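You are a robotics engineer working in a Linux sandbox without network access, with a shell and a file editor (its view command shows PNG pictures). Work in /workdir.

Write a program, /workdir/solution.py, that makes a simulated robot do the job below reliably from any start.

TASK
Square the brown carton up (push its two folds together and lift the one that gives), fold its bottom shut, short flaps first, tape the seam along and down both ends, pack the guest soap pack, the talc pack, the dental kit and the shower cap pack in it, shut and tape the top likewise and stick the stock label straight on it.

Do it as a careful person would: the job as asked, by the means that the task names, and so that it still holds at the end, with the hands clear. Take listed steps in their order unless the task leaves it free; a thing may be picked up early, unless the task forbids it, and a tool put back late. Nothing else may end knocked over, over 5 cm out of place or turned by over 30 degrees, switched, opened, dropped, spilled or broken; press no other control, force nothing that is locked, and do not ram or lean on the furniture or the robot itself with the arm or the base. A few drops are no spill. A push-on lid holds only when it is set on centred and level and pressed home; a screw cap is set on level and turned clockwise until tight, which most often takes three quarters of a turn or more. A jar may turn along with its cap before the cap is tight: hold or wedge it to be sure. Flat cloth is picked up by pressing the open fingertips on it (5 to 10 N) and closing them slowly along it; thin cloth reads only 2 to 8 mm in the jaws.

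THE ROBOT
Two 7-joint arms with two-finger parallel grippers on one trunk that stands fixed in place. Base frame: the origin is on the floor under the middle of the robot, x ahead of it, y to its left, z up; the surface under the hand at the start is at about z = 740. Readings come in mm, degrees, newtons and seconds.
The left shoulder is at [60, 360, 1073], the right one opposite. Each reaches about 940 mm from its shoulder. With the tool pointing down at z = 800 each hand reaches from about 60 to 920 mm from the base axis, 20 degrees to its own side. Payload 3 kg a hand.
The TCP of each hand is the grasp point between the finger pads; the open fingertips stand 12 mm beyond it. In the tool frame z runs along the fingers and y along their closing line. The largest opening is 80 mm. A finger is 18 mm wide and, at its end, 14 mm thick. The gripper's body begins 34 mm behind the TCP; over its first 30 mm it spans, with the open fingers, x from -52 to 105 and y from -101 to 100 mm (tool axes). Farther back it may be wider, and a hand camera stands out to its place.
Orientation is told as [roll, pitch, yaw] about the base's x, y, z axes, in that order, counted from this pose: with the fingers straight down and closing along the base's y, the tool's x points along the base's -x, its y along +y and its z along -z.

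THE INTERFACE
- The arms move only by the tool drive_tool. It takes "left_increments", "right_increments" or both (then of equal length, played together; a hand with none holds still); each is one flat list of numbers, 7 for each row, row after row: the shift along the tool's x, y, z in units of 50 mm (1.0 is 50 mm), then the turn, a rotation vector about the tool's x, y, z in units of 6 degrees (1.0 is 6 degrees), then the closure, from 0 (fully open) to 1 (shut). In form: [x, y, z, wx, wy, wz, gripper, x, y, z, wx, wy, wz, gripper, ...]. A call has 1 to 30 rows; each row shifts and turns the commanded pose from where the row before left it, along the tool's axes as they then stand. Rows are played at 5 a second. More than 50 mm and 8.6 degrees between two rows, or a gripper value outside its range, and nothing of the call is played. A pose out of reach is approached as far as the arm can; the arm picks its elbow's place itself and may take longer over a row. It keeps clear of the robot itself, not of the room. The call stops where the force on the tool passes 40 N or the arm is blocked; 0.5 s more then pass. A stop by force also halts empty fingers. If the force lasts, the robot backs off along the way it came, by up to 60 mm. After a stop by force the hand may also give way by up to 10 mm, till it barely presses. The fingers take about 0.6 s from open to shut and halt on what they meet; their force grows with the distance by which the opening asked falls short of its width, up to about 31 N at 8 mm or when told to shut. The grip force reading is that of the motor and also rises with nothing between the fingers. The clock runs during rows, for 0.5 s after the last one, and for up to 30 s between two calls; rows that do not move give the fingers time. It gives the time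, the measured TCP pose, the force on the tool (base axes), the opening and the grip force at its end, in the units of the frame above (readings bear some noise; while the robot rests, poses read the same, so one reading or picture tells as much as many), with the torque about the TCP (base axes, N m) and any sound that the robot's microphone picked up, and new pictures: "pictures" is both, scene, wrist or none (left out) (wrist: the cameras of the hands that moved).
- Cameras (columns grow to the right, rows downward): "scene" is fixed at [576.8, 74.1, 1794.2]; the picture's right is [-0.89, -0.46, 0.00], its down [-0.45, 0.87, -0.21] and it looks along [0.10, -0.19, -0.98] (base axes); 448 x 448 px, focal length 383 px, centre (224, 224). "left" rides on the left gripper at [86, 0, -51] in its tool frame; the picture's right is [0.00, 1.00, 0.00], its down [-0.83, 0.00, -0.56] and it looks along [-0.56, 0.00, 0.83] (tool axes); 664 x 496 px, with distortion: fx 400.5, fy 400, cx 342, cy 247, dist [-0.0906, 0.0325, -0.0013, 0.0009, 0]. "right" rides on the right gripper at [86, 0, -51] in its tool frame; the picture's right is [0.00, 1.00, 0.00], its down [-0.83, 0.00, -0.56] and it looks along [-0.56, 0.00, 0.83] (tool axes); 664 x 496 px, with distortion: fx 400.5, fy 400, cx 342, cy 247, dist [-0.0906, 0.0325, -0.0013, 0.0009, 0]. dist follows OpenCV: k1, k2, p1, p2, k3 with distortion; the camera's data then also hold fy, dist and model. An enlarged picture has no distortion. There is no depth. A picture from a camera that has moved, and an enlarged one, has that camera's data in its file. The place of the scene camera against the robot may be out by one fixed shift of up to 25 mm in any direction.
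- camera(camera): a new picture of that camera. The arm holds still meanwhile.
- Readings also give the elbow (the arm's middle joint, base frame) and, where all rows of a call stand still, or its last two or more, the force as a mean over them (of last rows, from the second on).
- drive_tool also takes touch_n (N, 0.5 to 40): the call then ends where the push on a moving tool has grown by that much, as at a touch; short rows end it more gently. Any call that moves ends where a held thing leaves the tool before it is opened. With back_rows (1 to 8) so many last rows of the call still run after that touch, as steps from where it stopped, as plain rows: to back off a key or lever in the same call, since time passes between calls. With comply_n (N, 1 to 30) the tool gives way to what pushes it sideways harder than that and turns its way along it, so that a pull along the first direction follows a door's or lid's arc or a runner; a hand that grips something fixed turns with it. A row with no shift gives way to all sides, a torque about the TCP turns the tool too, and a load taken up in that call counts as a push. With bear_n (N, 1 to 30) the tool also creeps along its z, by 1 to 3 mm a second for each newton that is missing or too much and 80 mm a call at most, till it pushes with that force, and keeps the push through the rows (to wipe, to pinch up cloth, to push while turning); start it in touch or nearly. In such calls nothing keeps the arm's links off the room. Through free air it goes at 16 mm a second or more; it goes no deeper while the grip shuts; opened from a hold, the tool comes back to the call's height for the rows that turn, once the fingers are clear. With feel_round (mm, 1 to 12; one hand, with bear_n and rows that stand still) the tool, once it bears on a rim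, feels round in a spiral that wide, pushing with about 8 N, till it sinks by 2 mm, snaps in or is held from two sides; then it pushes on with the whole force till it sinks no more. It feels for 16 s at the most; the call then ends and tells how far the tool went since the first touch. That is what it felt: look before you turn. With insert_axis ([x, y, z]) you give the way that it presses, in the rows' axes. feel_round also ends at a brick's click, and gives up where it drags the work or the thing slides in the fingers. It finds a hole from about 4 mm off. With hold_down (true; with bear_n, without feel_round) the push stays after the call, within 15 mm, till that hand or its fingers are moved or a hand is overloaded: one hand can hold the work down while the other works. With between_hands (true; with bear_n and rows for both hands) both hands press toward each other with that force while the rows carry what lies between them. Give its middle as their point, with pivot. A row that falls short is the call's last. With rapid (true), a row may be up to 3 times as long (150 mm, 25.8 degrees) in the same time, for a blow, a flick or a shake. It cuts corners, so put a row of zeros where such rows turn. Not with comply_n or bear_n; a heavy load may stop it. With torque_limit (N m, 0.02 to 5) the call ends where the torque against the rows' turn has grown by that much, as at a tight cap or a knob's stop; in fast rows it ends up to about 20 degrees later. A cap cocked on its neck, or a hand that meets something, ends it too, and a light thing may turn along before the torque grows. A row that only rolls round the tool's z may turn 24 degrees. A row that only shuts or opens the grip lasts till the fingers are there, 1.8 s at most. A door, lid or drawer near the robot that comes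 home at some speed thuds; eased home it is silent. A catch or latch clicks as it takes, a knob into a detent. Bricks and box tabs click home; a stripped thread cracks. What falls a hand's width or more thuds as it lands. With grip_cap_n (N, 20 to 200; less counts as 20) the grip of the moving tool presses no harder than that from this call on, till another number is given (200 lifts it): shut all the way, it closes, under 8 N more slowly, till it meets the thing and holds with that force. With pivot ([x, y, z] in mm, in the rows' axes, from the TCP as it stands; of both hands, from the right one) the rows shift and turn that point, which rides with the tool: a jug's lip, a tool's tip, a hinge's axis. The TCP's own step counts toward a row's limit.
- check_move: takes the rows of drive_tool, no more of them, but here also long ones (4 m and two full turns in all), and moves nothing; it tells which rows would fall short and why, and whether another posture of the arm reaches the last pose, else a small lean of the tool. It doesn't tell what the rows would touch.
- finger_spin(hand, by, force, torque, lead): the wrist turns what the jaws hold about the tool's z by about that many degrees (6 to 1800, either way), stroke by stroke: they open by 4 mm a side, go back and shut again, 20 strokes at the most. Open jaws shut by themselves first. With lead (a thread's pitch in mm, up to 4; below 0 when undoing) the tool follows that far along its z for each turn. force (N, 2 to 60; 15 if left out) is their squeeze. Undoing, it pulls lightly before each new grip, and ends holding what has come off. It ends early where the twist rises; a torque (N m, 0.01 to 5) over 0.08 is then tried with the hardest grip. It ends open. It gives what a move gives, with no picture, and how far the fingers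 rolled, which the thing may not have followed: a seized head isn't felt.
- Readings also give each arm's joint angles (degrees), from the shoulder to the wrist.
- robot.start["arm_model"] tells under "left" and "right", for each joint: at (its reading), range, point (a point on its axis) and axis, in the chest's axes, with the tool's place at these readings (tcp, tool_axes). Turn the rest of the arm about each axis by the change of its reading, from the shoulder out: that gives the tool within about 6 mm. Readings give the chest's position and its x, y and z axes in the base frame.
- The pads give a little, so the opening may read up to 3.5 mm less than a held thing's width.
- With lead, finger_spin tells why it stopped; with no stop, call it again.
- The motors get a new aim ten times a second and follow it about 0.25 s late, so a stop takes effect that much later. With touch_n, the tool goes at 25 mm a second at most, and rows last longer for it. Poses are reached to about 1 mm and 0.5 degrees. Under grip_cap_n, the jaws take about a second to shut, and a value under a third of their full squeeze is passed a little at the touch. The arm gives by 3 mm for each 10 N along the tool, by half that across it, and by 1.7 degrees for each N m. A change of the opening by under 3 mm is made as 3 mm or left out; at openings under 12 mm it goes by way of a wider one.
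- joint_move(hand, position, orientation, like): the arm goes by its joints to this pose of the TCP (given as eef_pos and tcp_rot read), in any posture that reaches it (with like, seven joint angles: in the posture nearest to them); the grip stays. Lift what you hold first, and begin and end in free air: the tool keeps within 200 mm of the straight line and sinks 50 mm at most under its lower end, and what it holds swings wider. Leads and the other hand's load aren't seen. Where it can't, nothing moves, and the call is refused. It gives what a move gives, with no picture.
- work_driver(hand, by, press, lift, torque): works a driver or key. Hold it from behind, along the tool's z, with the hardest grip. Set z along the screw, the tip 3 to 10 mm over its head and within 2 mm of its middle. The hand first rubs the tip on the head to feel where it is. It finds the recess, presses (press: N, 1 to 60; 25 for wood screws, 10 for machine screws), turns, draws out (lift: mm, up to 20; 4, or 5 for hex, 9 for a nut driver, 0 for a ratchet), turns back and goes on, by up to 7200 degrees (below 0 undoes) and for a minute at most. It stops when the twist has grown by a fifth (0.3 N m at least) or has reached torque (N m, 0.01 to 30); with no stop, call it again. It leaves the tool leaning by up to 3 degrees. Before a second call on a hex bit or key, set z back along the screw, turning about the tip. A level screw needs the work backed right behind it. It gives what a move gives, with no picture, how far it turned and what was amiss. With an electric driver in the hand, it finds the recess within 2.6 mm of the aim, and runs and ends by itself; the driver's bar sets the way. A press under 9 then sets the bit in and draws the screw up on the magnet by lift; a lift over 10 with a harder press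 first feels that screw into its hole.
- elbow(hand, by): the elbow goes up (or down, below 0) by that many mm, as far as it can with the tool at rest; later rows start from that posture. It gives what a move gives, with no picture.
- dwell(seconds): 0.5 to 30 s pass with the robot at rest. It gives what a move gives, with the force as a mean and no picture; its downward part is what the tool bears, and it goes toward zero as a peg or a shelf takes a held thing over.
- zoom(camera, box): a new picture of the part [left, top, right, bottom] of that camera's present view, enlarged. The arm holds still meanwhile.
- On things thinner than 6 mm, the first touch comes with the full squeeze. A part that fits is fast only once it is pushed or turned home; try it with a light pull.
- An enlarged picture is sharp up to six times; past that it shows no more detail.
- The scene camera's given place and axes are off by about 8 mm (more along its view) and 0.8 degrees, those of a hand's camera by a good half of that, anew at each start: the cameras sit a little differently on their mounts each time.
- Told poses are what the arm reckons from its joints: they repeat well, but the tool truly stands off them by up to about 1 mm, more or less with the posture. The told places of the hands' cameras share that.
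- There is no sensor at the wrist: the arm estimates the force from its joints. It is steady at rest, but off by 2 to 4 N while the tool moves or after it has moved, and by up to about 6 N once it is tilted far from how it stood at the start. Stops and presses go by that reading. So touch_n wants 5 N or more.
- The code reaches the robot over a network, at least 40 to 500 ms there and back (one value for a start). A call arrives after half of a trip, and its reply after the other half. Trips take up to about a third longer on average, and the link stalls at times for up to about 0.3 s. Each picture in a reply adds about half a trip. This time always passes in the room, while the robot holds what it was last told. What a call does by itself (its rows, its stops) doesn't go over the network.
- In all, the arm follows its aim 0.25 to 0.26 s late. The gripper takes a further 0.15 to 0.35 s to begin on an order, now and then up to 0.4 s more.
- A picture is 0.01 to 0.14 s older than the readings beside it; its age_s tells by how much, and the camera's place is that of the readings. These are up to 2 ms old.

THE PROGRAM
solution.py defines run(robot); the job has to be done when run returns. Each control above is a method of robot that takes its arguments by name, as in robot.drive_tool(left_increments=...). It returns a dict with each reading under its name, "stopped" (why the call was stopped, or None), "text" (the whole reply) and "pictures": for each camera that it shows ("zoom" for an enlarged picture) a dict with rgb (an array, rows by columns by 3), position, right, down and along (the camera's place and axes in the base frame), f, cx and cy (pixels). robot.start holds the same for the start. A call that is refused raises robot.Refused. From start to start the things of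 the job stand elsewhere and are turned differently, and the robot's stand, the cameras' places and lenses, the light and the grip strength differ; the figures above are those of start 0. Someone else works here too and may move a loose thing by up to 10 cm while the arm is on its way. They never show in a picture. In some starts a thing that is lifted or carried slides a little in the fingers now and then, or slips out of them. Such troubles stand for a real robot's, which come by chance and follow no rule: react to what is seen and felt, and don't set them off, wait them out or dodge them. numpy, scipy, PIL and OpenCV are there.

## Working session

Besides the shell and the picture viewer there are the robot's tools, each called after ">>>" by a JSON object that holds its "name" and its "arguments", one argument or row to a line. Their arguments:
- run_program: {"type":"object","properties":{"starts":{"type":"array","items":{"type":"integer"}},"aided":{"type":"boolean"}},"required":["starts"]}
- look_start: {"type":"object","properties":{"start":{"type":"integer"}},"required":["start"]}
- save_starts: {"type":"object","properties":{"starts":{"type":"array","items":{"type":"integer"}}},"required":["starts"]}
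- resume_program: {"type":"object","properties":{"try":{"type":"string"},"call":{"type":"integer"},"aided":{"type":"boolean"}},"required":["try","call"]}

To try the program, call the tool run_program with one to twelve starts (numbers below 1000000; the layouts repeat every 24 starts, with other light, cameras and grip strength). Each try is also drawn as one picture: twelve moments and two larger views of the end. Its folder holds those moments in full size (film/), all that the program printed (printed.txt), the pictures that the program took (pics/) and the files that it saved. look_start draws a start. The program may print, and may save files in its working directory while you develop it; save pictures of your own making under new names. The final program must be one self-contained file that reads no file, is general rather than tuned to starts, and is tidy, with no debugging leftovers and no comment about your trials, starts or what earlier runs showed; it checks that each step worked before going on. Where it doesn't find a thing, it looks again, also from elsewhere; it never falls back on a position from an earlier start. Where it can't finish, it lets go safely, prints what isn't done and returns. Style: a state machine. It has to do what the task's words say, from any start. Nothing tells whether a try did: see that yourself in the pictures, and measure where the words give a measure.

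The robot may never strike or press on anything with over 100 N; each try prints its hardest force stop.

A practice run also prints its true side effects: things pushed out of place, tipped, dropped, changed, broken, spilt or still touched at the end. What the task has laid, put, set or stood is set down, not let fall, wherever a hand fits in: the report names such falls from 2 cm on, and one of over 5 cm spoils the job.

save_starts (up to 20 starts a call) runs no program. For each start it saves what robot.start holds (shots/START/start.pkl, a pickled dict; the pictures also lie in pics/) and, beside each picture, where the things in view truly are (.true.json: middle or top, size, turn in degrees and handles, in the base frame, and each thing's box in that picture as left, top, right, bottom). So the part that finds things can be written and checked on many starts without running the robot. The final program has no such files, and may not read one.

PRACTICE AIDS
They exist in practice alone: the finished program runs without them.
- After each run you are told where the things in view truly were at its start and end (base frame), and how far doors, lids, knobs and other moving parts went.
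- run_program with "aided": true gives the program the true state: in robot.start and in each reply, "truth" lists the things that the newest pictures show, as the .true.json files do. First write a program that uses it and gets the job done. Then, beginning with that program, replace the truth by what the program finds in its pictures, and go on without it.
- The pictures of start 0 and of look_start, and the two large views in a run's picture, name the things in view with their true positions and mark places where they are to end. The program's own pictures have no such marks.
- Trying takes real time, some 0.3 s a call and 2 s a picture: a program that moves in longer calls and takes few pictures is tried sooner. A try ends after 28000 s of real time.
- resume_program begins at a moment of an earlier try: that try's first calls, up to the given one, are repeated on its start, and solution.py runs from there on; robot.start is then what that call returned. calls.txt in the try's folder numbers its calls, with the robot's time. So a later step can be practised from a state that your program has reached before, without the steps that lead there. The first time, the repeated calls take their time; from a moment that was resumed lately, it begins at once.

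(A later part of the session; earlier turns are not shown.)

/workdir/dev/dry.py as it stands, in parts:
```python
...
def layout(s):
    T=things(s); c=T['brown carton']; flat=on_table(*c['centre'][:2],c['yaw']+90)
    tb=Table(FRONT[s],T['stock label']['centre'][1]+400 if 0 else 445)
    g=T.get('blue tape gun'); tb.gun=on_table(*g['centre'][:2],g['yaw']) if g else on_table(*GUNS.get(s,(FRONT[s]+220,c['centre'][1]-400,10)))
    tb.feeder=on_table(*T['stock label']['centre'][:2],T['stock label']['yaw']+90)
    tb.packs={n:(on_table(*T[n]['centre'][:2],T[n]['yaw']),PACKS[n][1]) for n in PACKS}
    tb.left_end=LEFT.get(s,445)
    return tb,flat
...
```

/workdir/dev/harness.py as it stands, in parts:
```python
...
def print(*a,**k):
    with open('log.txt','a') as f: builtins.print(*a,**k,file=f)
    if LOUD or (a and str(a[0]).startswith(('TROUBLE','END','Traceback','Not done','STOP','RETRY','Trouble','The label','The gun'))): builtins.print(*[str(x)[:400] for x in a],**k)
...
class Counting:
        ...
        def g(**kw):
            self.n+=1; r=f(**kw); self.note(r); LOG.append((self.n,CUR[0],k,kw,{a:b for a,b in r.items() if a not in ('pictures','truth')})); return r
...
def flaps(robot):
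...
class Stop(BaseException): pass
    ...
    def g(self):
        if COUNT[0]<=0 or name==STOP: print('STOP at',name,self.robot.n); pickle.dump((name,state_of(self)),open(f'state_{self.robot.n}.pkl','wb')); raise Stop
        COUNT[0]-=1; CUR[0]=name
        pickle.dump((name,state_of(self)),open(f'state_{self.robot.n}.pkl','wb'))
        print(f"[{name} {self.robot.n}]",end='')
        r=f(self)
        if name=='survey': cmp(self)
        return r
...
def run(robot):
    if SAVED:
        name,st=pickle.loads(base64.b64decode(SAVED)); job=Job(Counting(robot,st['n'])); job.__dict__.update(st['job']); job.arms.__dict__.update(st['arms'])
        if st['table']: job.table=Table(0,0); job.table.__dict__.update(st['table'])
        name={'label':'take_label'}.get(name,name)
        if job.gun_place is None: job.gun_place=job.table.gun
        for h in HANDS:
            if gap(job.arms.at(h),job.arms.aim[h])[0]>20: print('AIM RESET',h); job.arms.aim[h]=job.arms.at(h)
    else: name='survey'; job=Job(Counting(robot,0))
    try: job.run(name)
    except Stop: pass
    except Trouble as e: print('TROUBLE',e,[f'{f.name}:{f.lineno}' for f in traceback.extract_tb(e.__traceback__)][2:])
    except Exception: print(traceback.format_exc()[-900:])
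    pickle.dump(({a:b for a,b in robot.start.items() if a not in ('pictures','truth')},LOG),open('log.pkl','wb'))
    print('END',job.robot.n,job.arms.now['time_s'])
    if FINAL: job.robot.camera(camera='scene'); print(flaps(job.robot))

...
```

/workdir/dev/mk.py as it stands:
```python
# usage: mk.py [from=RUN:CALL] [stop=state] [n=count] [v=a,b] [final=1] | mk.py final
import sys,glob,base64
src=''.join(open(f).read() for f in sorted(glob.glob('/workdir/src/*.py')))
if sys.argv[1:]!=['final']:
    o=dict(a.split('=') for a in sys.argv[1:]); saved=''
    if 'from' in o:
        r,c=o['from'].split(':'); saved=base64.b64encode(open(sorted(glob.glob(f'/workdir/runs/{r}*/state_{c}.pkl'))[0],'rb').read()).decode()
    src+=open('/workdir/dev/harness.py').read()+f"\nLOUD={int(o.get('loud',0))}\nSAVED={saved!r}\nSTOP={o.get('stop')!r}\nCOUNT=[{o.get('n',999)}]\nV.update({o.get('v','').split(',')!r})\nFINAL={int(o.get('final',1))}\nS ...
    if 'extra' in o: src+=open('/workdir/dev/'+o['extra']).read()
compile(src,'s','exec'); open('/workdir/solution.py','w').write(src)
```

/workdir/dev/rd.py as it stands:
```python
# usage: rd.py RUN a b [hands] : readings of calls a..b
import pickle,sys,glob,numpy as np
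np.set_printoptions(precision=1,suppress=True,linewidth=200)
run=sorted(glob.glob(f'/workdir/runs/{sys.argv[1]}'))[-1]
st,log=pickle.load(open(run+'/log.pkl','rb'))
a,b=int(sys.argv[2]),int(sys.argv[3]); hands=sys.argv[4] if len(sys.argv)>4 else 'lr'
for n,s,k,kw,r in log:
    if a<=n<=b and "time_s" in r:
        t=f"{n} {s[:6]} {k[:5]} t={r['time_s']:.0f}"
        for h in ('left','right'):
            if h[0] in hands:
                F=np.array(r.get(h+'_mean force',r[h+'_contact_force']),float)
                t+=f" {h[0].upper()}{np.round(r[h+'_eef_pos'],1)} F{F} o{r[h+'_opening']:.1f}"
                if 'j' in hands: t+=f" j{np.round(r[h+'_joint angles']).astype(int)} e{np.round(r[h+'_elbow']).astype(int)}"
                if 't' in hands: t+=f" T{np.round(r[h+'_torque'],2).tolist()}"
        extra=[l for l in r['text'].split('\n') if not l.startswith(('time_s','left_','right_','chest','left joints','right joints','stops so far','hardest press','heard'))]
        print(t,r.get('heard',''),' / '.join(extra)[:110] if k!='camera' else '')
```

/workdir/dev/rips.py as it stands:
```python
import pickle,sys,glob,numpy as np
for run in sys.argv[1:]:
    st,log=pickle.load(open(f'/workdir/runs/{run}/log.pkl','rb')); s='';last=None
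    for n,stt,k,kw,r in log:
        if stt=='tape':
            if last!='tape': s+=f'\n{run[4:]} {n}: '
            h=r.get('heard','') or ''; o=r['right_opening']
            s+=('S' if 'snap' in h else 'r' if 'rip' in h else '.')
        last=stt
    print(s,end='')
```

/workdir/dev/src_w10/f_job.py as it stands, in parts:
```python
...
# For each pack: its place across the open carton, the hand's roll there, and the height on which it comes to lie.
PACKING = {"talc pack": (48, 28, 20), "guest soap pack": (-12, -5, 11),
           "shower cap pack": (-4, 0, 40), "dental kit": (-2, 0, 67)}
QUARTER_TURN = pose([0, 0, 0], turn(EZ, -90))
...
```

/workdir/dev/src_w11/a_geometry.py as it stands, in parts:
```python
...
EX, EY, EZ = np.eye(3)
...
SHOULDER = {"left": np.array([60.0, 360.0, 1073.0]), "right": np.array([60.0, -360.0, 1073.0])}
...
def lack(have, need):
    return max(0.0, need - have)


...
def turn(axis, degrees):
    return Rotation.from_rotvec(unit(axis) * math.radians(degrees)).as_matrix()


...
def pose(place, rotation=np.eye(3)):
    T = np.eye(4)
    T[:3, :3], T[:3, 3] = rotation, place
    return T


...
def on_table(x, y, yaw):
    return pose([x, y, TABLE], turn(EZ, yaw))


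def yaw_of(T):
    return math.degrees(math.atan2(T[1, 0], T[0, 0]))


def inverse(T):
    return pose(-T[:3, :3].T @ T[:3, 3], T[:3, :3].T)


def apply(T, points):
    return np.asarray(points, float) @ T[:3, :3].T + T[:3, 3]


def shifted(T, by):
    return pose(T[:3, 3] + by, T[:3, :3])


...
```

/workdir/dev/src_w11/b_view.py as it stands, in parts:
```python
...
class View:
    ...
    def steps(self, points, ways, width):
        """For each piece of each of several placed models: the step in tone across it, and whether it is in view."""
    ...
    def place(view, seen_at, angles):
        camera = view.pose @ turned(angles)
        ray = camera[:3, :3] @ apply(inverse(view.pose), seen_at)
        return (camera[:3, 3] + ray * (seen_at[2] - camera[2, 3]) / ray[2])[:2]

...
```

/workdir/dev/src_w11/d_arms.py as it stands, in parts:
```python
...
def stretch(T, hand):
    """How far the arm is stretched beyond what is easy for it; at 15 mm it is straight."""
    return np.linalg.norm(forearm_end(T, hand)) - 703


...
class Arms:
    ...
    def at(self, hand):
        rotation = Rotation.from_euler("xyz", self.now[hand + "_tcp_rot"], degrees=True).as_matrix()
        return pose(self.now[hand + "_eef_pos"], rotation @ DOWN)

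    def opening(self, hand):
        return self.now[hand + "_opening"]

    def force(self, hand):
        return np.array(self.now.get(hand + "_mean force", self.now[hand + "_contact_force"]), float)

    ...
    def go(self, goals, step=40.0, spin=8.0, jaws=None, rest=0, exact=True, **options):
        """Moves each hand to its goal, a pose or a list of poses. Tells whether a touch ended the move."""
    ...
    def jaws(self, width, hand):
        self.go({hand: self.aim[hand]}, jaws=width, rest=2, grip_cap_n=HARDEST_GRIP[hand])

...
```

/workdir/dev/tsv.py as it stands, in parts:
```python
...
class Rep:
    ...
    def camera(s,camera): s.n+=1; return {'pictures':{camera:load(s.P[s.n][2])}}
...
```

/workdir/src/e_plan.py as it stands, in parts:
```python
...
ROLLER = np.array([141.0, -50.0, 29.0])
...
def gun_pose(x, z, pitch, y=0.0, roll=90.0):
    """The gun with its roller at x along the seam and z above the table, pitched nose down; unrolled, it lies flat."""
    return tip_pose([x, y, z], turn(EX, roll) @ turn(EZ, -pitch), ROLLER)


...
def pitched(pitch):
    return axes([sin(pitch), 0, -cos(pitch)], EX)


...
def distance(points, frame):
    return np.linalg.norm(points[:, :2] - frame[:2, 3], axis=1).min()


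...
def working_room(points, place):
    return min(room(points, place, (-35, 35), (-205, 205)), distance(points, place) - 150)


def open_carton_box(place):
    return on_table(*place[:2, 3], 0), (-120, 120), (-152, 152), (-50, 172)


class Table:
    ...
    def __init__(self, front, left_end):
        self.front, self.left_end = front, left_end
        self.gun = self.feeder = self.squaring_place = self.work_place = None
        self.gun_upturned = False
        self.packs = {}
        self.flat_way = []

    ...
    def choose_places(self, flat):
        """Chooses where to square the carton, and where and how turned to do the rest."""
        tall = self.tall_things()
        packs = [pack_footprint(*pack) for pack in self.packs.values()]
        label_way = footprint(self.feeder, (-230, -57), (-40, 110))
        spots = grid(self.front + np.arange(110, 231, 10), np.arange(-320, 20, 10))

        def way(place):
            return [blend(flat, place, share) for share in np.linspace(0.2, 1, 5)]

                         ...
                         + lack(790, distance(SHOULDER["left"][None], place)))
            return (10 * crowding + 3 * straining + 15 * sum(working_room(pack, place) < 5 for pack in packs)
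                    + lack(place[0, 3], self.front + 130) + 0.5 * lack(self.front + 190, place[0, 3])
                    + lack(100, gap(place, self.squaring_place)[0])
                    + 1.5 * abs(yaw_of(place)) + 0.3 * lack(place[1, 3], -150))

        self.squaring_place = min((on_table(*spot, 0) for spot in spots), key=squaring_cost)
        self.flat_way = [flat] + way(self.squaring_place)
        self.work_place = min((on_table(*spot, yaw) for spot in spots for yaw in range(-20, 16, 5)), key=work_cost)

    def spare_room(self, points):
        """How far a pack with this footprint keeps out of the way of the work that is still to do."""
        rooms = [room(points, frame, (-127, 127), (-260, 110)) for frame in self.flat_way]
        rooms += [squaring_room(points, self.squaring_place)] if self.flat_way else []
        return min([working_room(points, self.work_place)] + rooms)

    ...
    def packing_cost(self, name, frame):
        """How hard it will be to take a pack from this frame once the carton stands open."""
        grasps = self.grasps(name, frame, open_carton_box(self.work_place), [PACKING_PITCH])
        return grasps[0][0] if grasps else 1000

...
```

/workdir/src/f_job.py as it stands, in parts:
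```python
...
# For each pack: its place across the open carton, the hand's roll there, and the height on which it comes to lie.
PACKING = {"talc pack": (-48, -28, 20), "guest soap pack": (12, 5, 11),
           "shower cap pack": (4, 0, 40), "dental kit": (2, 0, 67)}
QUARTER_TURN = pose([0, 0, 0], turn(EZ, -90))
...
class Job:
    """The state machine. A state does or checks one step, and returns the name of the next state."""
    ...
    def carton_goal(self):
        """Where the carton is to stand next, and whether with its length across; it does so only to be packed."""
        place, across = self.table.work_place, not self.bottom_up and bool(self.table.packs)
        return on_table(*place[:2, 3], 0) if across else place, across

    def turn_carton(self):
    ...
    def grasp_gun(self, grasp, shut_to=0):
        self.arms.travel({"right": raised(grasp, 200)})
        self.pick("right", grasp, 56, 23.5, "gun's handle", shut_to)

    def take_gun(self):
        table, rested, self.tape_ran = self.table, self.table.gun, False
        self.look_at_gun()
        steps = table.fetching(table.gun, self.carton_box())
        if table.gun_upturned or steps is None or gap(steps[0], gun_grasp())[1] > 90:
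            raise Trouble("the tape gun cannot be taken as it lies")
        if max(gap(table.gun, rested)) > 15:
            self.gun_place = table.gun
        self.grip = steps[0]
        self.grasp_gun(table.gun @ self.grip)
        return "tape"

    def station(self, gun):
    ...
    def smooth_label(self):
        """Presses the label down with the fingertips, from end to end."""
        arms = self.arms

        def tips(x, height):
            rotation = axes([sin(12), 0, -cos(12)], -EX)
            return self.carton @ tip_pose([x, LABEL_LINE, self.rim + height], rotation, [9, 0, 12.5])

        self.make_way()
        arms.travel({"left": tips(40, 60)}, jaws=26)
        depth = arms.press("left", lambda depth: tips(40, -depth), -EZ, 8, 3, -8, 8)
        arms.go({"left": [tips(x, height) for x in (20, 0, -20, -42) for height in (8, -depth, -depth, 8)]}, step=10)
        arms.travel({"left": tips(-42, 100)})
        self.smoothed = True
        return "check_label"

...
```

```bash
cd /workdir/dev; grep -o '\[smooth_label [0-9]*' ../runs/080_start{1,21,7}/log.txt; python3 rd.py 080_start1 396 412 lj | cut -c1-200; python3 rd.py 080_start10 41 60 lr | cut -c1-170;  python3 rd.py 080_start3 36 50 lr | cut -c1-170
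```

```text
../runs/080_start1/log.txt:[smooth_label 394
../runs/080_start1/log.txt:[smooth_label 413
../runs/080_start21/log.txt:[smooth_label 413
../runs/080_start21/log.txt:[smooth_label 434
../runs/080_start7/log.txt:[smooth_label 397
396 smooth drive t=891 L[ 605.  -101.9  918.8] F[1.6 0.9 0.6] o25.9 j[ 30  36  14  92 -24  48  68] e[ 266  217 1282]  
397 smooth drive t=894 L[ 604.6 -100.   866.8] F[-0.4  2.2  1.3] o25.9 j[ 31  40  12  93 -26  43  70] e[ 279  207 1262]  
398 smooth drive t=896 L[ 604.8 -100.4  864.5] F[-0.3  1.2  0.4] o25.9 j[ 31  41  12  93 -26  42  70] e[ 279  206 1260]  
399 smooth drive t=897 L[ 605.  -100.7  861.4] F[0.2 0.8 1. ] o25.9 j[ 31  41  12  93 -26  42  70] e[ 280  206 1258]  
400 smooth drive t=898 L[ 604.9 -100.3  859.3] F[0.8 1.5 1.7] o25.9 j[ 31  41  12  93 -26  42  70] e[ 281  205 1257]  
401 smooth drive t=899 L[ 604.9 -100.4  859.2] F[0.1 2.4 6.2] o26.1 j[ 31  41  12  93 -26  42  70] e[ 281  205 1257]  
402 smooth drive t=901 L[ 604.9 -100.5  859.2] F[-0.7  3.4  8.2] o26.1 j[ 31  41  12  93 -26  42  70] e[ 281  205 1257]  
403 smooth drive t=902 L[ 604.9 -100.5  859.2] F[-1.3  4.  10. ] o26.1 j[ 31  41  12  93 -26  42  70] e[ 281  205 1257]  
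404 smooth drive t=906 L[ 546.1 -111.7  859.2] F[-0.3  0.6  2. ] o25.9 j[ 35  36  12 102 -27  39  76] e[ 256  203 1282]  stopped in row 20 (left hand): the force on the tool passed its limit at 40 N (
405 recove drive t=908 L[ 546.3 -111.6  859.2] F[0.2 0.6 1.4] o25.9 j[ 35  36  12 102 -27  39  76] e[ 256  203 1282]  
406 recove drive t=910 L[ 546.3 -111.6  859.2] F[0.2 0.7 1.4] o25.9 j[ 35  36  12 102 -27  39  76] e[ 256  203 1282]  
407 recove drive t=911 L[ 546.3 -111.6  859.2] F[0.3 0.6 1.4] o25.9 j[ 35  36  12 102 -27  39  76] e[ 256  203 1282]  
408 recove drive t=912 L[ 546.3 -111.6  859.3] F[0.4 0.6 1.2] o38.0 j[ 35  36  12 102 -27  39  76] e[ 256  203 1282]  
409 recove drive t=914 L[ 542.3 -112.6  878.4] F[0.9 1.4 0.5] o38.0 j[ 35  34  12 103 -26  41  75] e[ 249  208 1292]  
410 recove drive t=916 L[ 541.8 -112.4 1030.6] F[ 0.6 -0.1  0.1] o38.0 j[ 33  22  16  98 -19  56  68] e[ 207  238 1338]  
411 check_ drive t=919 L[ 526.6   56.3 1056.6] F[ 1.2 -0.4  1.7] o80.0 j[ 11  -1  20 124  11  50 -54] e[ 124  319 1391]  
42 square drive t=89 L[649.7 -43.9 873.4] F[ 1.7 -0.6 -0.5] o44.1 R[ 677.9 -450.   874.9] F[ 0.2  0.5 -0.9] o44.1  
43 square drive t=91 L[650.3 -43.1 782.9] F[ 0.8 -1.6 -0.9] o44.1 R[ 678.1 -450.4  783.1] F[-0.4 -0.4 -0.6] o44.1  
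44 square drive t=93 L[650.9 -43.6 755.1] F[ 1.  -1.9  0.3] o44.1 R[ 678.5 -450.6  755.5] F[ 1.2  0.9 -0.8] o44.1  
45 square drive t=96 L[653.3 -54.6 754.1] F[-1.9 18.   3.2] o44.4 R[ 676.8 -440.2  756.3] F[  1.7 -18.6  -0.6] o44.1  
46 square drive t=97 L[654.3 -55.  754.2] F[-3.4 25.4  4.7] o44.4 R[ 676.9 -440.4  756.1] F[  1.8 -25.6   0.4] o44.1  
47 square drive t=99 L[654.5 -55.1 754.2] F[-3.1 28.6  5.4] o44.4 R[ 676.5 -440.5  756.1] F[  2.3 -28.3   0.4] o44.1  
48 square drive t=103 L[651.  -52.3 755.6] F[-0.2  2.4 -3. ] o44.1 R[ 675.6 -417.5  837.3] F[ 0.4 -4.8  0.3] o44.1  
49 square drive t=106 L[650.9 -51.1 757.4] F[-1.4 -0.8 -2.7] o44.1 R[ 670.9 -347.7  894.4] F[ 1.1 -2.8 -0.8] o44.1  
50 square drive t=110 L[651.7 -47.8 757.4] F[-0.9  5.5 -1. ] o44.1 R[ 676.8 -432.3  793.4] F[ 0.4 -9.1  1.7] o44.1  
51 square drive t=111 L[650.7 -51.2 757.4] F[-1.5 -2.   1.3] o44.1 R[ 677.5 -450.5  882.4] F[ 0.   0.6 -0.4] o44.1  
52 set_wa drive t=115 L[650.8 -51.1 757.5] F[-0.7 -1.6  1.4] o44.1 R[ 675.7 -412.4  873.7] F[ 1.7 -2.1  0.7] o80.0  
53 set_wa drive t=118 L[650.8 -51.  757.4] F[ 0.1 -1.6 -0.1] o44.1 R[ 673.7 -387.7  785.1] F[ 1.5 -1.   0.1] o80.0  
54 set_wa drive t=125 L[650.8 -51.  757.4] F[ 0.4 -1.2 -1.3] o44.1 R[ 664.5 -261.8  906.2] F[ 0.5 -2.5 -0.1] o80.0  
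55 set_wa drive t=126 L[650.8 -51.  757.4] F[ 0.4 -1.2 -1.2] o44.1 R[ 664.5 -261.8  906.2] F[ 0.5 -2.4 -0.1] o80.0  
56 set_wa drive t=127 L[650.8 -51.  757.4] F[ 0.4 -1.2 -1.2] o44.1 R[ 664.5 -261.8  906.2] F[ 0.5 -2.4 -0. ] o80.0  
57 set_wa drive t=128 L[650.8 -51.  757.4] F[ 0.4 -1.2 -1.2] o44.1 R[ 664.6 -261.7  901.4] F[-0.1 -2.  -0.3] o80.0  
58 set_wa drive t=130 L[650.8 -51.  757.4] F[ 0.4 -1.2 -1.2] o44.1 R[ 664.6 -261.5  897.6] F[ 0.6 -2.2 -0.3] o80.0  
59 set_wa drive t=131 L[650.8 -51.  757.4] F[ 0.4 -1.2 -1.2] o44.1 R[ 664.6 -261.5  893. ] F[ 1.7 -0.3  0.7] o80.0  
60 recove drive t=133 L[650.8 -51.  757.4] F[ 0.4 -1.2 -1.2] o44.1 R[ 664.6 -261.4  893.1] F[ 1.6 -0.4  0.8] o80.0  
36 square drive t=86 L[656.8 -40.7 754.4] F[-4.5 18.6  5.4] o44.1 R[ 678.2 -426.7  756. ] F[  1.5 -20.1  -0.9] o44.1  
37 square drive t=88 L[657.5 -40.8 754.5] F[-7.1 27.1  7.2] o44.1 R[ 677.9 -426.7  756.3] F[  1.8 -27.7  -0.5] o44.1  
38 square drive t=92 L[654.6 -37.6 754.3] F[-0.9  5.6 -0.8] o44.1 R[ 677.  -403.3  837. ] F[ 0.5 -5.7 -1.1] o44.1  
39 square drive t=96 L[654.7 -36.4 756.7] F[-0.3  2.4 -0.7] o44.1 R[ 672.8 -334.3  894.9] F[-0.5 -2.9 -0.6] o44.1  
40 square drive t=100 L[655.6 -33.8 756.8] F[-2.   8.1  1.3] o44.1 R[ 677.9 -418.9  792.4] F[ 0.5 -8.8  2.1] o44.1  
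41 square drive t=102 L[654.8 -37.  756.9] F[-1.   0.5  2.4] o44.1 R[ 679.5 -437.3  881.8] F[ 0.1 -0.7 -0.8] o44.1  
42 set_wa drive t=105 L[654.8 -37.1 756.9] F[-2.1 -0.2  3.3] o44.1 R[ 677.  -398.5  874.5] F[-0.5 -0.5 -0.9] o80.1  
43 set_wa drive t=109 L[654.9 -36.8 757. ] F[-2.2 -1.1  2.5] o44.1 R[ 675.6 -373.5  784.5] F[-0.4 -1.1 -0.7] o80.1  
44 set_wa drive t=116 L[655.3 -35.6 758. ] F[-1.4  4.5  3.8] o44.1 R[ 668.  -248.4  906.4] F[-0.6 -4.9 -1. ] o80.1  
45 set_wa drive t=117 L[655.3 -35.6 758. ] F[-1.4  4.3  3.7] o44.1 R[ 668.  -248.4  906.3] F[-0.7 -4.9 -1. ] o80.1  
46 set_wa drive t=119 L[655.3 -35.6 758. ] F[-1.3  4.3  3.7] o44.1 R[ 667.9 -248.3  906.2] F[-0.7 -4.8 -1.1] o80.1  
47 set_wa drive t=120 L[655.1 -35.6 757.4] F[-0.7  4.5  2.1] o44.1 R[ 668.3 -248.2  903.2] F[-0.9 -3.5  2.8] o80.1  
48 set_wa drive t=122 L[655.  -35.6 757.4] F[-0.5  4.4  1.8] o44.1 R[ 668.1 -248.2  902.9] F[-1.1 -3.4  8.3] o80.1  
49 set_wa drive t=124 L[655.  -35.5 757.4] F[-0.5  4.5  1.8] o44.1 R[ 668.1 -248.   902.7] F[-1.9 -3.5 10.6] o80.1  
50 set_wa drive t=125 L[655.  -35.5 757.4] F[-0.4  4.6  1.6] o44.1 R[ 668.1 -248.1  902.3] F[-2.6 -3.6 12.6] o80.1  
```

```bash
cd /workdir; python3 - <<'E'
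p='src/f_job.py'; s=open(p).read()
s=s.replace("""        self.grip = steps[0]
        self.grasp_gun(table.gun @ self.grip)
        return "tape"
""","""        self.grasp_gun(table.gun @ steps[0])
        self.grip = shifted(steps[0], 7.5 * EX)
        arms.jaws(27, "right")
        arms.go({"right": table.gun @ shifted(self.grip, 7 * EX)}, step=3, rest=1)
        arms.jaws(0, "right")
        return "tape"
""")
s=s.replace("""    def take_gun(self):
        table, rested, self.tape_ran = self.table, self.table.gun, False
""","""    def take_gun(self):
        \"\"\"Takes the gun by its handle, with a finger against the roll: so it does not twist in the grip.\"\"\"
        arms, table, rested, self.tape_ran = self.arms, self.table, self.table.gun, False
""")
s=s.replace('''{"talc pack": (-48, -28, 20), "guest soap pack": (12, 5, 11),
           "shower cap pack": (4, 0, 40), "dental kit": (2, 0, 67)}''','''{"talc pack": (48, 28, 20), "guest soap pack": (-12, -5, 11),
           "shower cap pack": (-4, 0, 40), "dental kit": (-2, 0, 67)}''')
s=s.replace("for height in (8, -depth, -depth, 8)]}, step=10)","for height in (6, -depth, -depth, 6)]}, step=3.5)")
s=s.replace("""        place, across = self.table.work_place, not self.bottom_up and bool(self.table.packs)
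        return on_table(*place[:2, 3], 0) if across else place, across
""","""        across = not self.bottom_up and bool(self.table.packs)
        return self.table.packing_place if across else self.table.work_place, across
""")
open(p,'w').write(s)
p='src/e_plan.py'; s=open(p).read()
s=s.replace("self.gun = self.feeder = self.squaring_place = self.work_place = None","self.gun = self.feeder = self.squaring_place = self.work_place = self.packing_place = None")
s=s.replace("""key=work_cost)
""","""key=work_cost)
        x, y = self.work_place[:2, 3]
        too_far = lack(770, distance(SHOULDER["left"][None], self.work_place))
        self.packing_place = on_table(max(x - 1.6 * too_far, min(x, self.front + 100)), y, 0)
""")
s=s.replace("return min([working_room(points, self.work_place)] + rooms)","return min([working_room(points, place) for place in (self.work_place, self.packing_place)] + rooms)")
s=s.replace("open_carton_box(self.work_place)","open_carton_box(self.packing_place)")
s=s.replace('"""Chooses where to square the carton, and where and how turned to do the rest."""','"""Chooses where to square the carton, where and how turned to tape it, and where to pack it."""')
open(p,'w').write(s)
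p='dev/harness.py'; s=open(p).read()
s=s.replace("        if job.gun_place is None: job.gun_place=job.table.gun\n","        if job.gun_place is None: job.gun_place=job.table.gun\n        if job.table.packing_place is None: job.table.packing_place=on_table(*job.table.work_place[:2,3],0)\n")
open(p,'w').write(s)
E
cd dev; cat > t1.py <<'E'
from dry import *
for s in range(24):
    tb,flat=layout(s); tb.choose_places(flat); W=tb.work_place; P=tb.packing_place
    o=[stretch(P@pose([8,a,z],turn(EX,r)@pitched(22)),'left') for a,r,z in ((48,28,52),(24,28,215))]
    if P[0,3]!=W[0,3]: print(s,W[:2,3],P[:2,3],'front',tb.front,'stretch',np.round(o))
E
python3 t1.py
cat > x.py <<'E'
def in_hand(job,tag):
    r=job.robot.camera(camera='scene'); g=[t for t in r.get('truth',[]) if t['name']=='blue tape gun']
    if g: print(f'\n {tag} gun centre in planned gun frame', apply(job.grip@inverse(job.arms.at('right')),g[0]['centre']), g[0]['yaw'], round(yaw_of(job.arms.at('right')@inverse(job.grip)),1), g[0].get('tilt'),end='')
    else: print('\n',tag,'unseen')
_tg=Job.take_gun
def _t(self):
    r=_tg(self); 
    r2=self.robot.camera(camera='right'); g=[t for t in r2.get('truth',[]) if t['name']=='blue tape gun']
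    if g: print(f'\n gun centre in planned gun frame', apply(self.grip@inverse(self.arms.at('right')),g[0]['centre']), g[0]['yaw'], round(yaw_of(self.arms.at('right')@inverse(self.grip)),1))
    return r
Job.take_gun=_t
E
cd ..; python3 dev/mk.py from=080_start3:105 stop=flip n=6 extra=x.py final=0 loud=1
```

```text
0 [ 647. -150.] [ 635. -150.] front 517 stretch [-34. -22.]
2 [ 578. -270.] [ 518. -270.] front 418 stretch [-6. 11.]
3 [ 647. -150.] [ 635. -150.] front 517 stretch [-34. -22.]
4 [ 567. -240.] [ 542. -240.] front 367 stretch [-20.  -3.]
5 [ 618. -190.] [ 596. -190.] front 468 stretch [-29. -15.]
7 [ 638. -160.] [ 626. -160.] front 518 stretch [-33. -20.]
8 [ 637. -160.] [ 626. -160.] front 517 stretch [-33. -20.]
9 [ 647. -150.] [ 635. -150.] front 517 stretch [-34. -22.]
10 [ 647. -160.] [ 624. -160.] front 517 stretch [-34. -21.]
11 [ 608. -190.] [ 598. -190.] front 468 stretch [-28. -14.]
12 [ 627. -190.] [ 617. -190.] front 517 stretch [-16.  -2.]
13 [ 580. -210.] [ 578. -210.] front 420 stretch [-24.  -9.]
14 [ 608. -200.] [ 586. -200.] front 468 stretch [-27. -13.]
16 [ 550. -250.] [ 530. -250.] front 320 stretch [-17.  -1.]
17 [ 637. -160.] [ 626. -160.] front 517 stretch [-33. -20.]
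18 [ 677. -160.] [ 667. -160.] front 567 stretch [-5.  7.]
20 [ 608. -200.] [ 586. -200.] front 468 stretch [-27. -13.]
21 [ 637. -170.] [ 617. -170.] front 517 stretch [-31. -18.]
23 [ 647. -150.] [ 635. -150.] front 517 stretch [-34. -22.]
```

>>> {"name": "resume_program", "arguments": {
  "try": "080_start3",
  "call": 105,
  "aided": true
}}

```text
start 3: the program ran to its end; ended at 494 s after 85 calls; force stops 0; side effects: gc carton back bottom is still touched; gc carton front bottom is still touched; gc gun is still touched; picture: runs/081_start3/film.png
truly, at the start (base frame, mm): brown carton middle [648.0, -176.0, 742.0], turned -56.0 degrees; guest soap pack middle [745.0, 182.0, 756.0], turned -166.0 degrees; brown carton inside top [611.0, -201.0, 818.0], turned -56.0 degrees; talc pack middle [808.0, 293.0, 757.0], turned -146.0 degrees; dental kit middle [602.0, 67.0, 754.0], turned -31.0 degrees; shower cap pack middle [612.0, 180.0, 754.0], turned 70.0 degrees; stock label middle [856.0, 104.0, 815.0], turned -93.0 degrees; brown carton left bottom flap middle [558.0, -195.0, 748.0], turned to 0.0 degrees (shut 90.0, open 0.0); brown carton front bottom flap middle [575.0, -226.0, 742.0], turned to 0.0 degrees (shut 90.0, open 0.0); brown carton left wall middle [628.0, -147.0, 748.0], turned to 2.0 degrees (shut 90.0, open 0.0); brown carton back bottom flap middle [659.0, -350.0, 751.0], turned to 0.0 degrees (shut 90.0, open 0.0); brown carton left top flap middle [699.0, -99.0, 748.0], turned to 0.0 degrees (shut 90.0, open 0.0); brown carton front top flap middle [722.0, -126.0, 742.0], turned to 0.0 degrees (shut 90.0, open 0.0); brown carton back wall middle [733.0, -300.0, 751.0], turned to 178.0 degrees (shut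 90.0, open 0.0); label feeder middle [882.0, 103.0, 777.0], turned -93.0 degrees; brown carton back top flap middle [806.0, -250.0, 751.0], turned to 0.0 degrees (shut 90.0, open 0.0)
truly, at the end (base frame, mm): brown carton middle [654.0, -70.0, 866.0], turned 180.0 degrees; guest soap pack middle [745.0, 182.0, 756.0], turned -166.0 degrees; brown carton inside top [653.0, -147.0, 911.0], turned 180.0 degrees; talc pack middle [808.0, 293.0, 757.0], turned -146.0 degrees; dental kit middle [615.0, 300.0, 754.0], turned 0.0 degrees; shower cap pack middle [612.0, 180.0, 754.0], turned 70.0 degrees; stock label middle [856.0, 104.0, 815.0], turned -93.0 degrees; blue tape gun middle [789.0, -621.0, 769.0], turned 24.0 degrees; brown carton right wall middle [544.0, -147.0, 866.0], turned to 92.0 degrees (shut 90.0, open 0.0); brown carton front bottom flap middle [653.0, -109.0, 917.0], turned to 90.3 degrees (shut 90.0, open 0.0); brown carton back bottom flap middle [658.0, -186.0, 917.0], turned to 90.3 degrees (shut 90.0, open 0.0); brown carton right top flap middle [544.0, -147.0, 781.0], turned to -0.0 degrees (shut 90.0, open 0.0); brown carton left bottom flap middle [730.0, -149.0, 913.0], turned to 90.0 degrees (shut 90.0, open 0.0); brown carton front top flap middle [654.0, -71.0, 778.0], turned to 0.6 degrees (shut 90.0, open 0.0); brown carton left wall middle [768.0, -148.0, 866.0], turned to 92.0 degrees (shut 90.0, open 0.0); brown carton left top flap middle [768.0, -148.0, 782.0], turned to 0.0 degrees (shut 90.0, open 0.0)
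truly, parts that move: brown carton left bottom flap turns from 90 (shut) to 0 (open) degrees: 0 at the start, 0 to 141.8 on the way, 90 at the end; brown carton front bottom flap turns from 90 (shut) to 0 (open) degrees: 0 at the start, 0 to 90.3 on the way, 90.3 at the end; brown carton left wall turns from 90 (shut) to 0 (open) degrees: 2 at the start, 2 to 135 on the way, 92 at the end; brown carton back bottom flap turns from 90 (shut) to 0 (open) degrees: 0 at the start, 0 to 90.3 on the way, 90.3 at the end; brown carton left top flap turns from 90 (shut) to 0 (open) degrees: 0 at the start, 0 to 0 on the way, 0 at the end; brown carton front top flap turns from 90 (shut) to 0 (open) degrees: 0 at the start, 0 to 1 on the way, 0.6 at the end; brown carton back wall turns from 90 (shut) to 0 (open) degrees: 178 at the start, 45 to 178 on the way, 88 at the end; brown carton back top flap turns from 90 (shut) to 0 (open) degrees: 0 at the start, -0.3 to 1 on the way, 0.9 at the end
[take_gun 105]  gun [ 779. -626.] 25 s=0.82
 gun centre in planned gun frame [-2.2 -0.1 28.3] 24.0 24.6
[tape 115] meet_wall=112.000 meet_wall=-122.000[check_gun 159]  gun [ 785. -623.] 24 s=0.82[check_tape 161]  fits 0.55 0.55  C [ 658. -144.] -0 s=0.55 a=90 e=[1.8 5.2] -0.0 W=92.4 B[89 . 53 50] T[. -0 1 1] t90
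[fold_long 164][take_gun 180]  gun [ 785. -623.] 24 s=0.82
 gun centre in planned gun frame [-2.3 -0.5 28.3] 24.0 24.3
STOP at tape 190
END 190 493.0
```

```bash
cd /workdir/dev; python3 rips.py 081_start3; echo; python3 rd.py 081_start3 108 150 rt | cut -c1-130; ls ../runs/081_start3/pics | tr '\n' ' '
```

```text
start3 116: ...............................rr..S........
108 take_g drive t=311 R[ 753.3 -657.1  970.2] F[-1.5  0.1 -1.4] o80.1 T[-0.23, -0.26, 0.07]  
109 take_g drive t=314 R[ 752.4 -657.   811.5] F[ 0.6 -0.6 -1.1] o56.0 T[0.07, 0.02, 0.16]  
110 take_g drive t=316 R[ 752.6 -657.1  771.9] F[ 0.3 -1.4 -0.7] o56.0 T[0.05, -0.03, 0.1]  
111 take_g drive t=318 R[ 752.4 -657.   771.8] F[ 0.2 -1.2 -0.8] o22.0 T[-0.08, -0.44, 0.15]  
112 take_g drive t=320 R[ 752.3 -657.   772. ] F[-0.1 -1.3 -1.1] o26.9 T[-0.03, -0.16, 0.1]  
113 take_g drive t=322 R[ 765.6 -651.2  772.1] F[-1.1 -1.8 -1.6] o26.9 T[0.06, -0.1, 0.08]  
114 take_g drive t=324 R[ 765.4 -651.2  771.6] F[-0.2 -1.3 -1.3] o22.0 T[0.08, -0.53, 0.12]  
116 tape drive t=332 R[ 832.1 -288.1 1023.9] F[-1.9 -1.2 -6.5] o22.0 T[0.18, 0.23, -0.41]  
117 tape drive t=333 R[ 831.7 -277.1 1043.1] F[-2.8 -2.3 -7.2] o22.0 T[0.32, 0.28, -0.49]  
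118 tape drive t=335 R[ 826.2 -150.7 1042.3] F[-2.5 -1.3 -5.1] o22.0 T[0.06, 0.15, -0.32]  
119 tape drive t=337 R[ 821.3 -151.7 1042.6] F[-1.7 -1.6 -4.9] o22.0 T[0.09, 0.33, -0.21]  
120 tape drive t=339 R[ 813.1 -152.  1042.4] F[-1.6 -2.1 -5.7] o22.0 T[0.19, 0.37, -0.35]  
121 tape drive t=340 R[ 811.3 -152.  1042.7] F[-1.7 -2.5 -5.9] o22.0 T[0.31, 0.27, -0.32]  
122 tape drive t=342 R[ 809.5 -152.1 1042.4] F[-1.3 -3.1 -5.9] o22.0 T[0.18, 0.06, -0.38]  
123 tape drive t=343 R[ 807.9 -152.2 1042.6] F[-0.5 -2.9 -5.9] o22.0 T[0.18, -0.05, -0.47]  
124 tape drive t=345 R[ 806.  -151.9 1042.4] F[ 1.1 -3.3 -6.1] o22.0 T[0.23, -0.36, -0.49]  
125 tape drive t=346 R[ 804.4 -152.1 1043. ] F[ 2.8 -3.1 -5.2] o22.0 T[0.11, -0.42, -0.48]  
126 tape drive t=348 R[ 802.2 -152.2 1042.5] F[ 2.8 -2.5 -4.7] o22.0 T[0.12, -0.46, -0.44]  
127 tape drive t=349 R[ 800.4 -152.3 1042.8] F[ 2.8 -2.4 -4.8] o22.4 T[0.09, -0.49, -0.48]  
128 tape drive t=352 R[ 799.5 -151.9 1069.2] F[ 1.9 -2.3 -5.8] o22.4 T[0.13, -0.39, -0.49]  
129 tape drive t=357 R[ 760.9 -151.6 1112.6] F[-1.9 -2.7 -6.6] o22.0 T[0.27, 0.3, -0.3]  
130 tape drive t=359 R[ 760.8 -151.8 1110.7] F[-2.2 -3.4 -6.2] o22.0 T[0.11, 0.2, -0.28]  
131 tape drive t=361 R[ 760.7 -151.6 1106.1] F[-2.  -2.7 -5.6] o22.0 T[0.1, 0.38, -0.22]  
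132 tape drive t=362 R[ 760.9 -151.4 1103.7] F[-1.6 -3.   1.1] o22.0 T[0.06, 0.35, -0.27]  
133 tape drive t=364 R[ 760.7 -151.2 1103.5] F[-1.6 -3.3  5.7] o22.0 T[0.02, 0.36, -0.27]  
134 tape drive t=367 R[ 688.8 -150.5 1103.5] F[-0.1 -3.4  6.2] o22.0 T[0.12, 0.08, -0.25]  
135 tape drive t=372 R[ 688.4 -150.3 1103.5] F[-1.4 -2.6  6.4] o22.0 T[0.25, 0.37, -0.34]  
136 tape drive t=374 R[ 688.5 -150.2 1103.5] F[-1.3 -2.9  6.7] o22.0 T[0.18, 0.37, -0.35]  
137 tape drive t=375 R[ 688.5 -150.2 1103.5] F[-1.3 -2.9  6.7] o22.0 T[0.19, 0.38, -0.35]  
138 tape drive t=377 R[ 688.4 -150.2 1103.5] F[-1.2 -2.9  6.5] o22.0 T[0.19, 0.35, -0.35]  
139 tape drive t=379 R[ 688.3 -150.2 1103.5] F[-1.2 -2.9  6.2] o22.0 T[0.19, 0.34, -0.34]  
140 tape drive t=380 R[ 688.3 -150.2 1103.5] F[-1.1 -2.9  6. ] o22.0 T[0.19, 0.32, -0.35]  
141 tape drive t=382 R[ 688.3 -150.3 1103.5] F[-1.1 -3.   5.9] o22.0 T[0.18, 0.34, -0.34]  
142 tape drive t=388 R[ 481.4 -150.3 1085.5] F[-0.9 -2.9 -1.9] o22.8 T[0.2, 0.12, -0.27]  
143 tape drive t=394 R[ 393.8 -149.5 1018.6] F[-3.1 -2.2 -6. ] o22.0 T[0.07, 0.32, -0.39]  
144 tape drive t=396 R[ 395.2 -149.6 1018.3] F[-3.1 -1.9 -5.9] o22.0 T[0.09, 0.5, -0.42]  
145 tape drive t=397 R[ 402.7 -150.2 1018.8] F[-5.8 -2.1 -6.3] o22.0 T[0.1, 0.76, -0.43]  
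146 tape drive t=399 R[ 404.2 -150.1 1018.6] F[-5.6 -2.2 -6.8] o22.0 T[0.05, 0.73, -0.38]  
147 tape drive t=400 R[ 406.  -149.7 1018. ] F[-7.8 -2.  -5.1] o22.0 T[0.04, 0.92, -0.48] rip 
148 tape drive t=403 R[ 406.2 -149.8  992.9] F[-6.3 -2.3 -4.7] o22.0 T[0.01, 0.72, -0.31] rip 
149 tape drive t=406 R[ 422.6 -149.8 1007.2] F[-4.3 -2.7 -7.3] o22.4 T[0.17, 0.75, -0.46]  
150 tape drive t=408 R[ 431.8 -149.8 1014.5] F[-3.9 -3.1 -6.9] o22.4 T[0.13, 0.68, -0.49]  
137_right.json 137_right.png 146_right.json 146_right.png 197_right.json 197_right.png 199_left.json 199_left.png 200_right.json 200_right.png 220_right.json 220_right.png 229_right.json 229_right.png 
```

```bash
cd /workdir/dev; cat > x.py <<'E'
def tell(job,tag):
    a=job.arms; h=a.now.get('heard',''); F=a.force('right'); T=a.now['right_torque']; o=a.opening('right'); FL=a.force('left')
    r=job.robot.camera(camera='scene'); N={t['name']:t for t in r.get('truth',[])}; g=N.get('blue tape gun'); c=N.get('brown carton')
    G=a.at('right')@inverse(job.grip)
    print(f"\n{tag} {h!r} F={F} T={np.round(T,2).tolist()} o={o} FL={FL} {flaps(job.robot)} c={c and (c['centre'][:2],c['yaw'])} g={g and (apply(inverse(G),g['centre']),g['yaw'],g.get('tilt'))}",end='')
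def _mw(self,end,height,pitch):
    a=self.arms
    def at(x,yaw=0,h=height):
        G=gun_pose(x,self.rim+h,pitch); c=apply(G,ROLLER); G=pose(c,turn(EZ,yaw))@pose(-c)@G
        a.go({'right':self.carton@G@self.grip},step=3,spin=1.5,rest=2)
    at(134); tell(self,'free')
    for x in (122,118,114):
        at(x); tell(self,f'x{x}')
    for yaw in (2,4,-2,-4):
        at(114,yaw); tell(self,f'yaw{yaw}')
    at(112); tell(self,'x112')
    at(112,0,-35); tell(self,'up')
    at(110,0,-20); tell(self,'up')
    raise Stop
Job.meet_wall=_mw
E
cd ..; python3 dev/mk.py from=080_start3:105 stop=flip n=6 extra=x.py final=0 loud=1
```

```text
(no output)
```

>>> {"name": "resume_program", "arguments": {
  "try": "080_start3",
  "call": 105,
  "aided": true
}}

```text
start 3: the program ran to its end; ended at 363 s after 34 calls; force stops 0; side effects: gc carton back bottom is still touched; gc carton front bottom is still touched; gc gun is still touched; picture: runs/082_start3/film.png
truly, at the start (base frame, mm): brown carton middle [648.0, -176.0, 742.0], turned -56.0 degrees; guest soap pack middle [745.0, 182.0, 756.0], turned -166.0 degrees; brown carton inside top [611.0, -201.0, 818.0], turned -56.0 degrees; talc pack middle [808.0, 293.0, 757.0], turned -146.0 degrees; dental kit middle [602.0, 67.0, 754.0], turned -31.0 degrees; shower cap pack middle [612.0, 180.0, 754.0], turned 70.0 degrees; stock label middle [856.0, 104.0, 815.0], turned -93.0 degrees; brown carton left bottom flap middle [558.0, -195.0, 748.0], turned to 0.0 degrees (shut 90.0, open 0.0); brown carton front bottom flap middle [575.0, -226.0, 742.0], turned to 0.0 degrees (shut 90.0, open 0.0); brown carton left wall middle [628.0, -147.0, 748.0], turned to 2.0 degrees (shut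 90.0, open 0.0); brown carton back bottom flap middle [659.0, -350.0, 751.0], turned to 0.0 degrees (shut 90.0, open 0.0); brown carton left top flap middle [699.0, -99.0, 748.0], turned to 0.0 degrees (shut 90.0, open 0.0); brown carton front top flap middle [722.0, -126.0, 742.0], turned to 0.0 degrees (shut 90.0, open 0.0); brown carton back wall middle [733.0, -300.0, 751.0], turned to 178.0 degrees (shut 90.0, open 0.0); label feeder middle [882.0, 103.0, 777.0], turned -93.0 degrees; brown carton back top flap middle [806.0, -250.0, 751.0], turned to 0.0 degrees (shut 90.0, open 0.0)
truly, at the end (base frame, mm): brown carton middle [652.0, -71.0, 866.0], turned 180.0 degrees; guest soap pack middle [745.0, 182.0, 756.0], turned -166.0 degrees; brown carton inside top [652.0, -148.0, 911.0], turned 180.0 degrees; talc pack middle [808.0, 293.0, 757.0], turned -146.0 degrees; dental kit middle [615.0, 300.0, 754.0], turned 0.0 degrees; shower cap pack middle [612.0, 180.0, 754.0], turned 70.0 degrees; stock label middle [856.0, 104.0, 815.0], turned -93.0 degrees; brown carton right bottom flap middle [577.0, -148.0, 913.0], turned to 90.0 degrees (shut 90.0, open 0.0); blue tape gun middle [818.0, -146.0, 1043.0], turned 57.0 degrees; brown carton right wall middle [539.0, -148.0, 866.0], turned to 89.2 degrees (shut 90.0, open 0.0); brown carton back bottom flap middle [649.0, -187.0, 917.0], turned to 90.2 degrees (shut 90.0, open 0.0); brown carton front bottom flap middle [652.0, -110.0, 917.0], turned to 90.3 degrees (shut 90.0, open 0.0); brown carton back wall middle [649.0, -225.0, 867.0], turned to 90.8 degrees (shut 90.0, open 0.0); brown carton right top flap middle [539.0, -147.0, 781.0], turned to -0.0 degrees (shut 90.0, open 0.0); brown carton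 left bottom flap middle [724.0, -148.0, 913.0], turned to 90.0 degrees (shut 90.0, open 0.0); brown carton left wall middle [763.0, -149.0, 867.0], turned to 89.2 degrees (shut 90.0, open 0.0)
truly, parts that move: brown carton left bottom flap turns from 90 (shut) to 0 (open) degrees: 0 at the start, 0 to 90 on the way, 90 at the end; brown carton front bottom flap turns from 90 (shut) to 0 (open) degrees: 0 at the start, 0 to 90.3 on the way, 90.3 at the end; brown carton left wall turns from 90 (shut) to 0 (open) degrees: 2 at the start, 2 to 89.3 on the way, 89.2 at the end; brown carton back bottom flap turns from 90 (shut) to 0 (open) degrees: 0 at the start, 0 to 90.2 on the way, 90.2 at the end; brown carton left top flap turns from 90 (shut) to 0 (open) degrees: 0 at the start, 0 to 0 on the way, 0 at the end; brown carton front top flap turns from 90 (shut) to 0 (open) degrees: 0 at the start, 0 to 0 on the way, 0 at the end; brown carton back wall turns from 90 (shut) to 0 (open) degrees: 178 at the start, 90.7 to 178 on the way, 90.8 at the end; brown carton back top flap turns from 90 (shut) to 0 (open) degrees: 0 at the start, 0 to 0.7 on the way, 0.7 at the end
[take_gun 105]  gun [ 779. -626.] 25 s=0.82[tape 114]
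free '' F=[-2.8 -2.7 -4.9] T=[0.05, 0.48, -0.29] o=22.0 FL=[-2.  -0.5 10.9] W=89.2 B[90 90 90 90] T[. -0 . .] t90 c=([653.0, -72.0], 179.0) g=(array([-3.3, -0.4, 25.2]), 92.0, 97)
x122 '' F=[-0.6 -2.5 -6.1] T=[0.13, -0.02, -0.47] o=22.0 FL=[-2.1 -0.5 10.9] W=89.2 B[90 90 90 90] T[. -0 . .] t90 c=([653.0, -72.0], 179.0) g=(array([-2.7,  0.4, 24.7]), 86.0, 97)
x118 '' F=[ 1.6 -3.4 -6. ] T=[0.21, -0.37, -0.42] o=22.0 FL=[-2.5 -0.3 11. ] W=89.2 B[90 90 90 90] T[. -0 . .] t90 c=([653.0, -72.0], 179.0) g=(array([-2.3,  0.3, 25.2]), 78.0, 97)
x114 '' F=[ 2.3 -2.5 -6.4] T=[0.22, -0.37, -0.41] o=22.4 FL=[-2.7 -0.3 11. ] W=89.2 B[90 90 90 90] T[. -0 . .] t90 c=([653.0, -72.0], 179.0) g=(array([-2.2,  0.7, 25.1]), 68.0, 97)
yaw2 '' F=[ 3.  -2.8 -5.6] T=[0.2, -0.44, -0.41] o=22.4 FL=[-2.7 -0.3 11.1] W=89.2 B[90 90 90 90] T[. -0 . .] t90 c=([653.0, -72.0], 179.0) g=(array([-2.6,  1.3, 25.5]), 66.0, 96)
yaw4 '' F=[ 1.9 -2.  -5.3] T=[0.1, -0.49, -0.58] o=22.4 FL=[-2.8 -0.2 11.1] W=89.2 B[90 90 90 90] T[. -0 . .] t90 c=([652.0, -71.0], 180.0) g=(array([-2.4,  1.4, 25.4]), 63.0, 96)
yaw-2 '' F=[-0.4 -1.7 -5.5] T=[0.14, 0.12, -0.36] o=22.4 FL=[-2.5 -0.2 11.2] W=89.2 B[90 90 90 90] T[. -0 . .] t90 c=([652.0, -71.0], 180.0) g=(array([-2.5,  1. , 25. ]), 62.0, 96)
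yaw-4 '' F=[-0.5 -2.  -5.9] T=[0.09, -0.15, -0.55] o=22.4 FL=[-2.5 -0.1 11.2] W=89.2 B[90 90 90 90] T[. -0 . .] t90 c=([652.0, -71.0], 180.0) g=(array([-2.9,  0.5, 25.1]), 62.0, 96)
x112 '' F=[ 1.4 -2.8 -5.8] T=[-0.08, -0.52, -0.4] o=22.4 FL=[-3.  -0.4 11.1] W=89.2 B[90 90 90 90] T[. -0 . .] t90 c=([652.0, -71.0], 180.0) g=(array([-2.5,  0.8, 25.7]), 62.0, 96)
up '' F=[ 0.8 -3.1 -6.7] T=[0.14, -0.32, -0.59] o=22.4 FL=[-3.  -0.3 11.1] W=89.2 B[90 90 90 90] T[. -0 . .] t90 c=([652.0, -71.0], 180.0) g=(array([-2.8,  0.7, 24.9]), 62.0, 96)
up '' F=[ 1.2 -2.2 -6.4] T=[0.09, -0.39, -0.58] o=22.8 FL=[-3.3 -0.2 11.1] W=89.2 B[90 90 90 90] T[. -0 . .] t90 c=([652.0, -71.0], 180.0) g=(array([-2.6,  1.1, 25. ]), 57.0, 96)END 139 361.8
```

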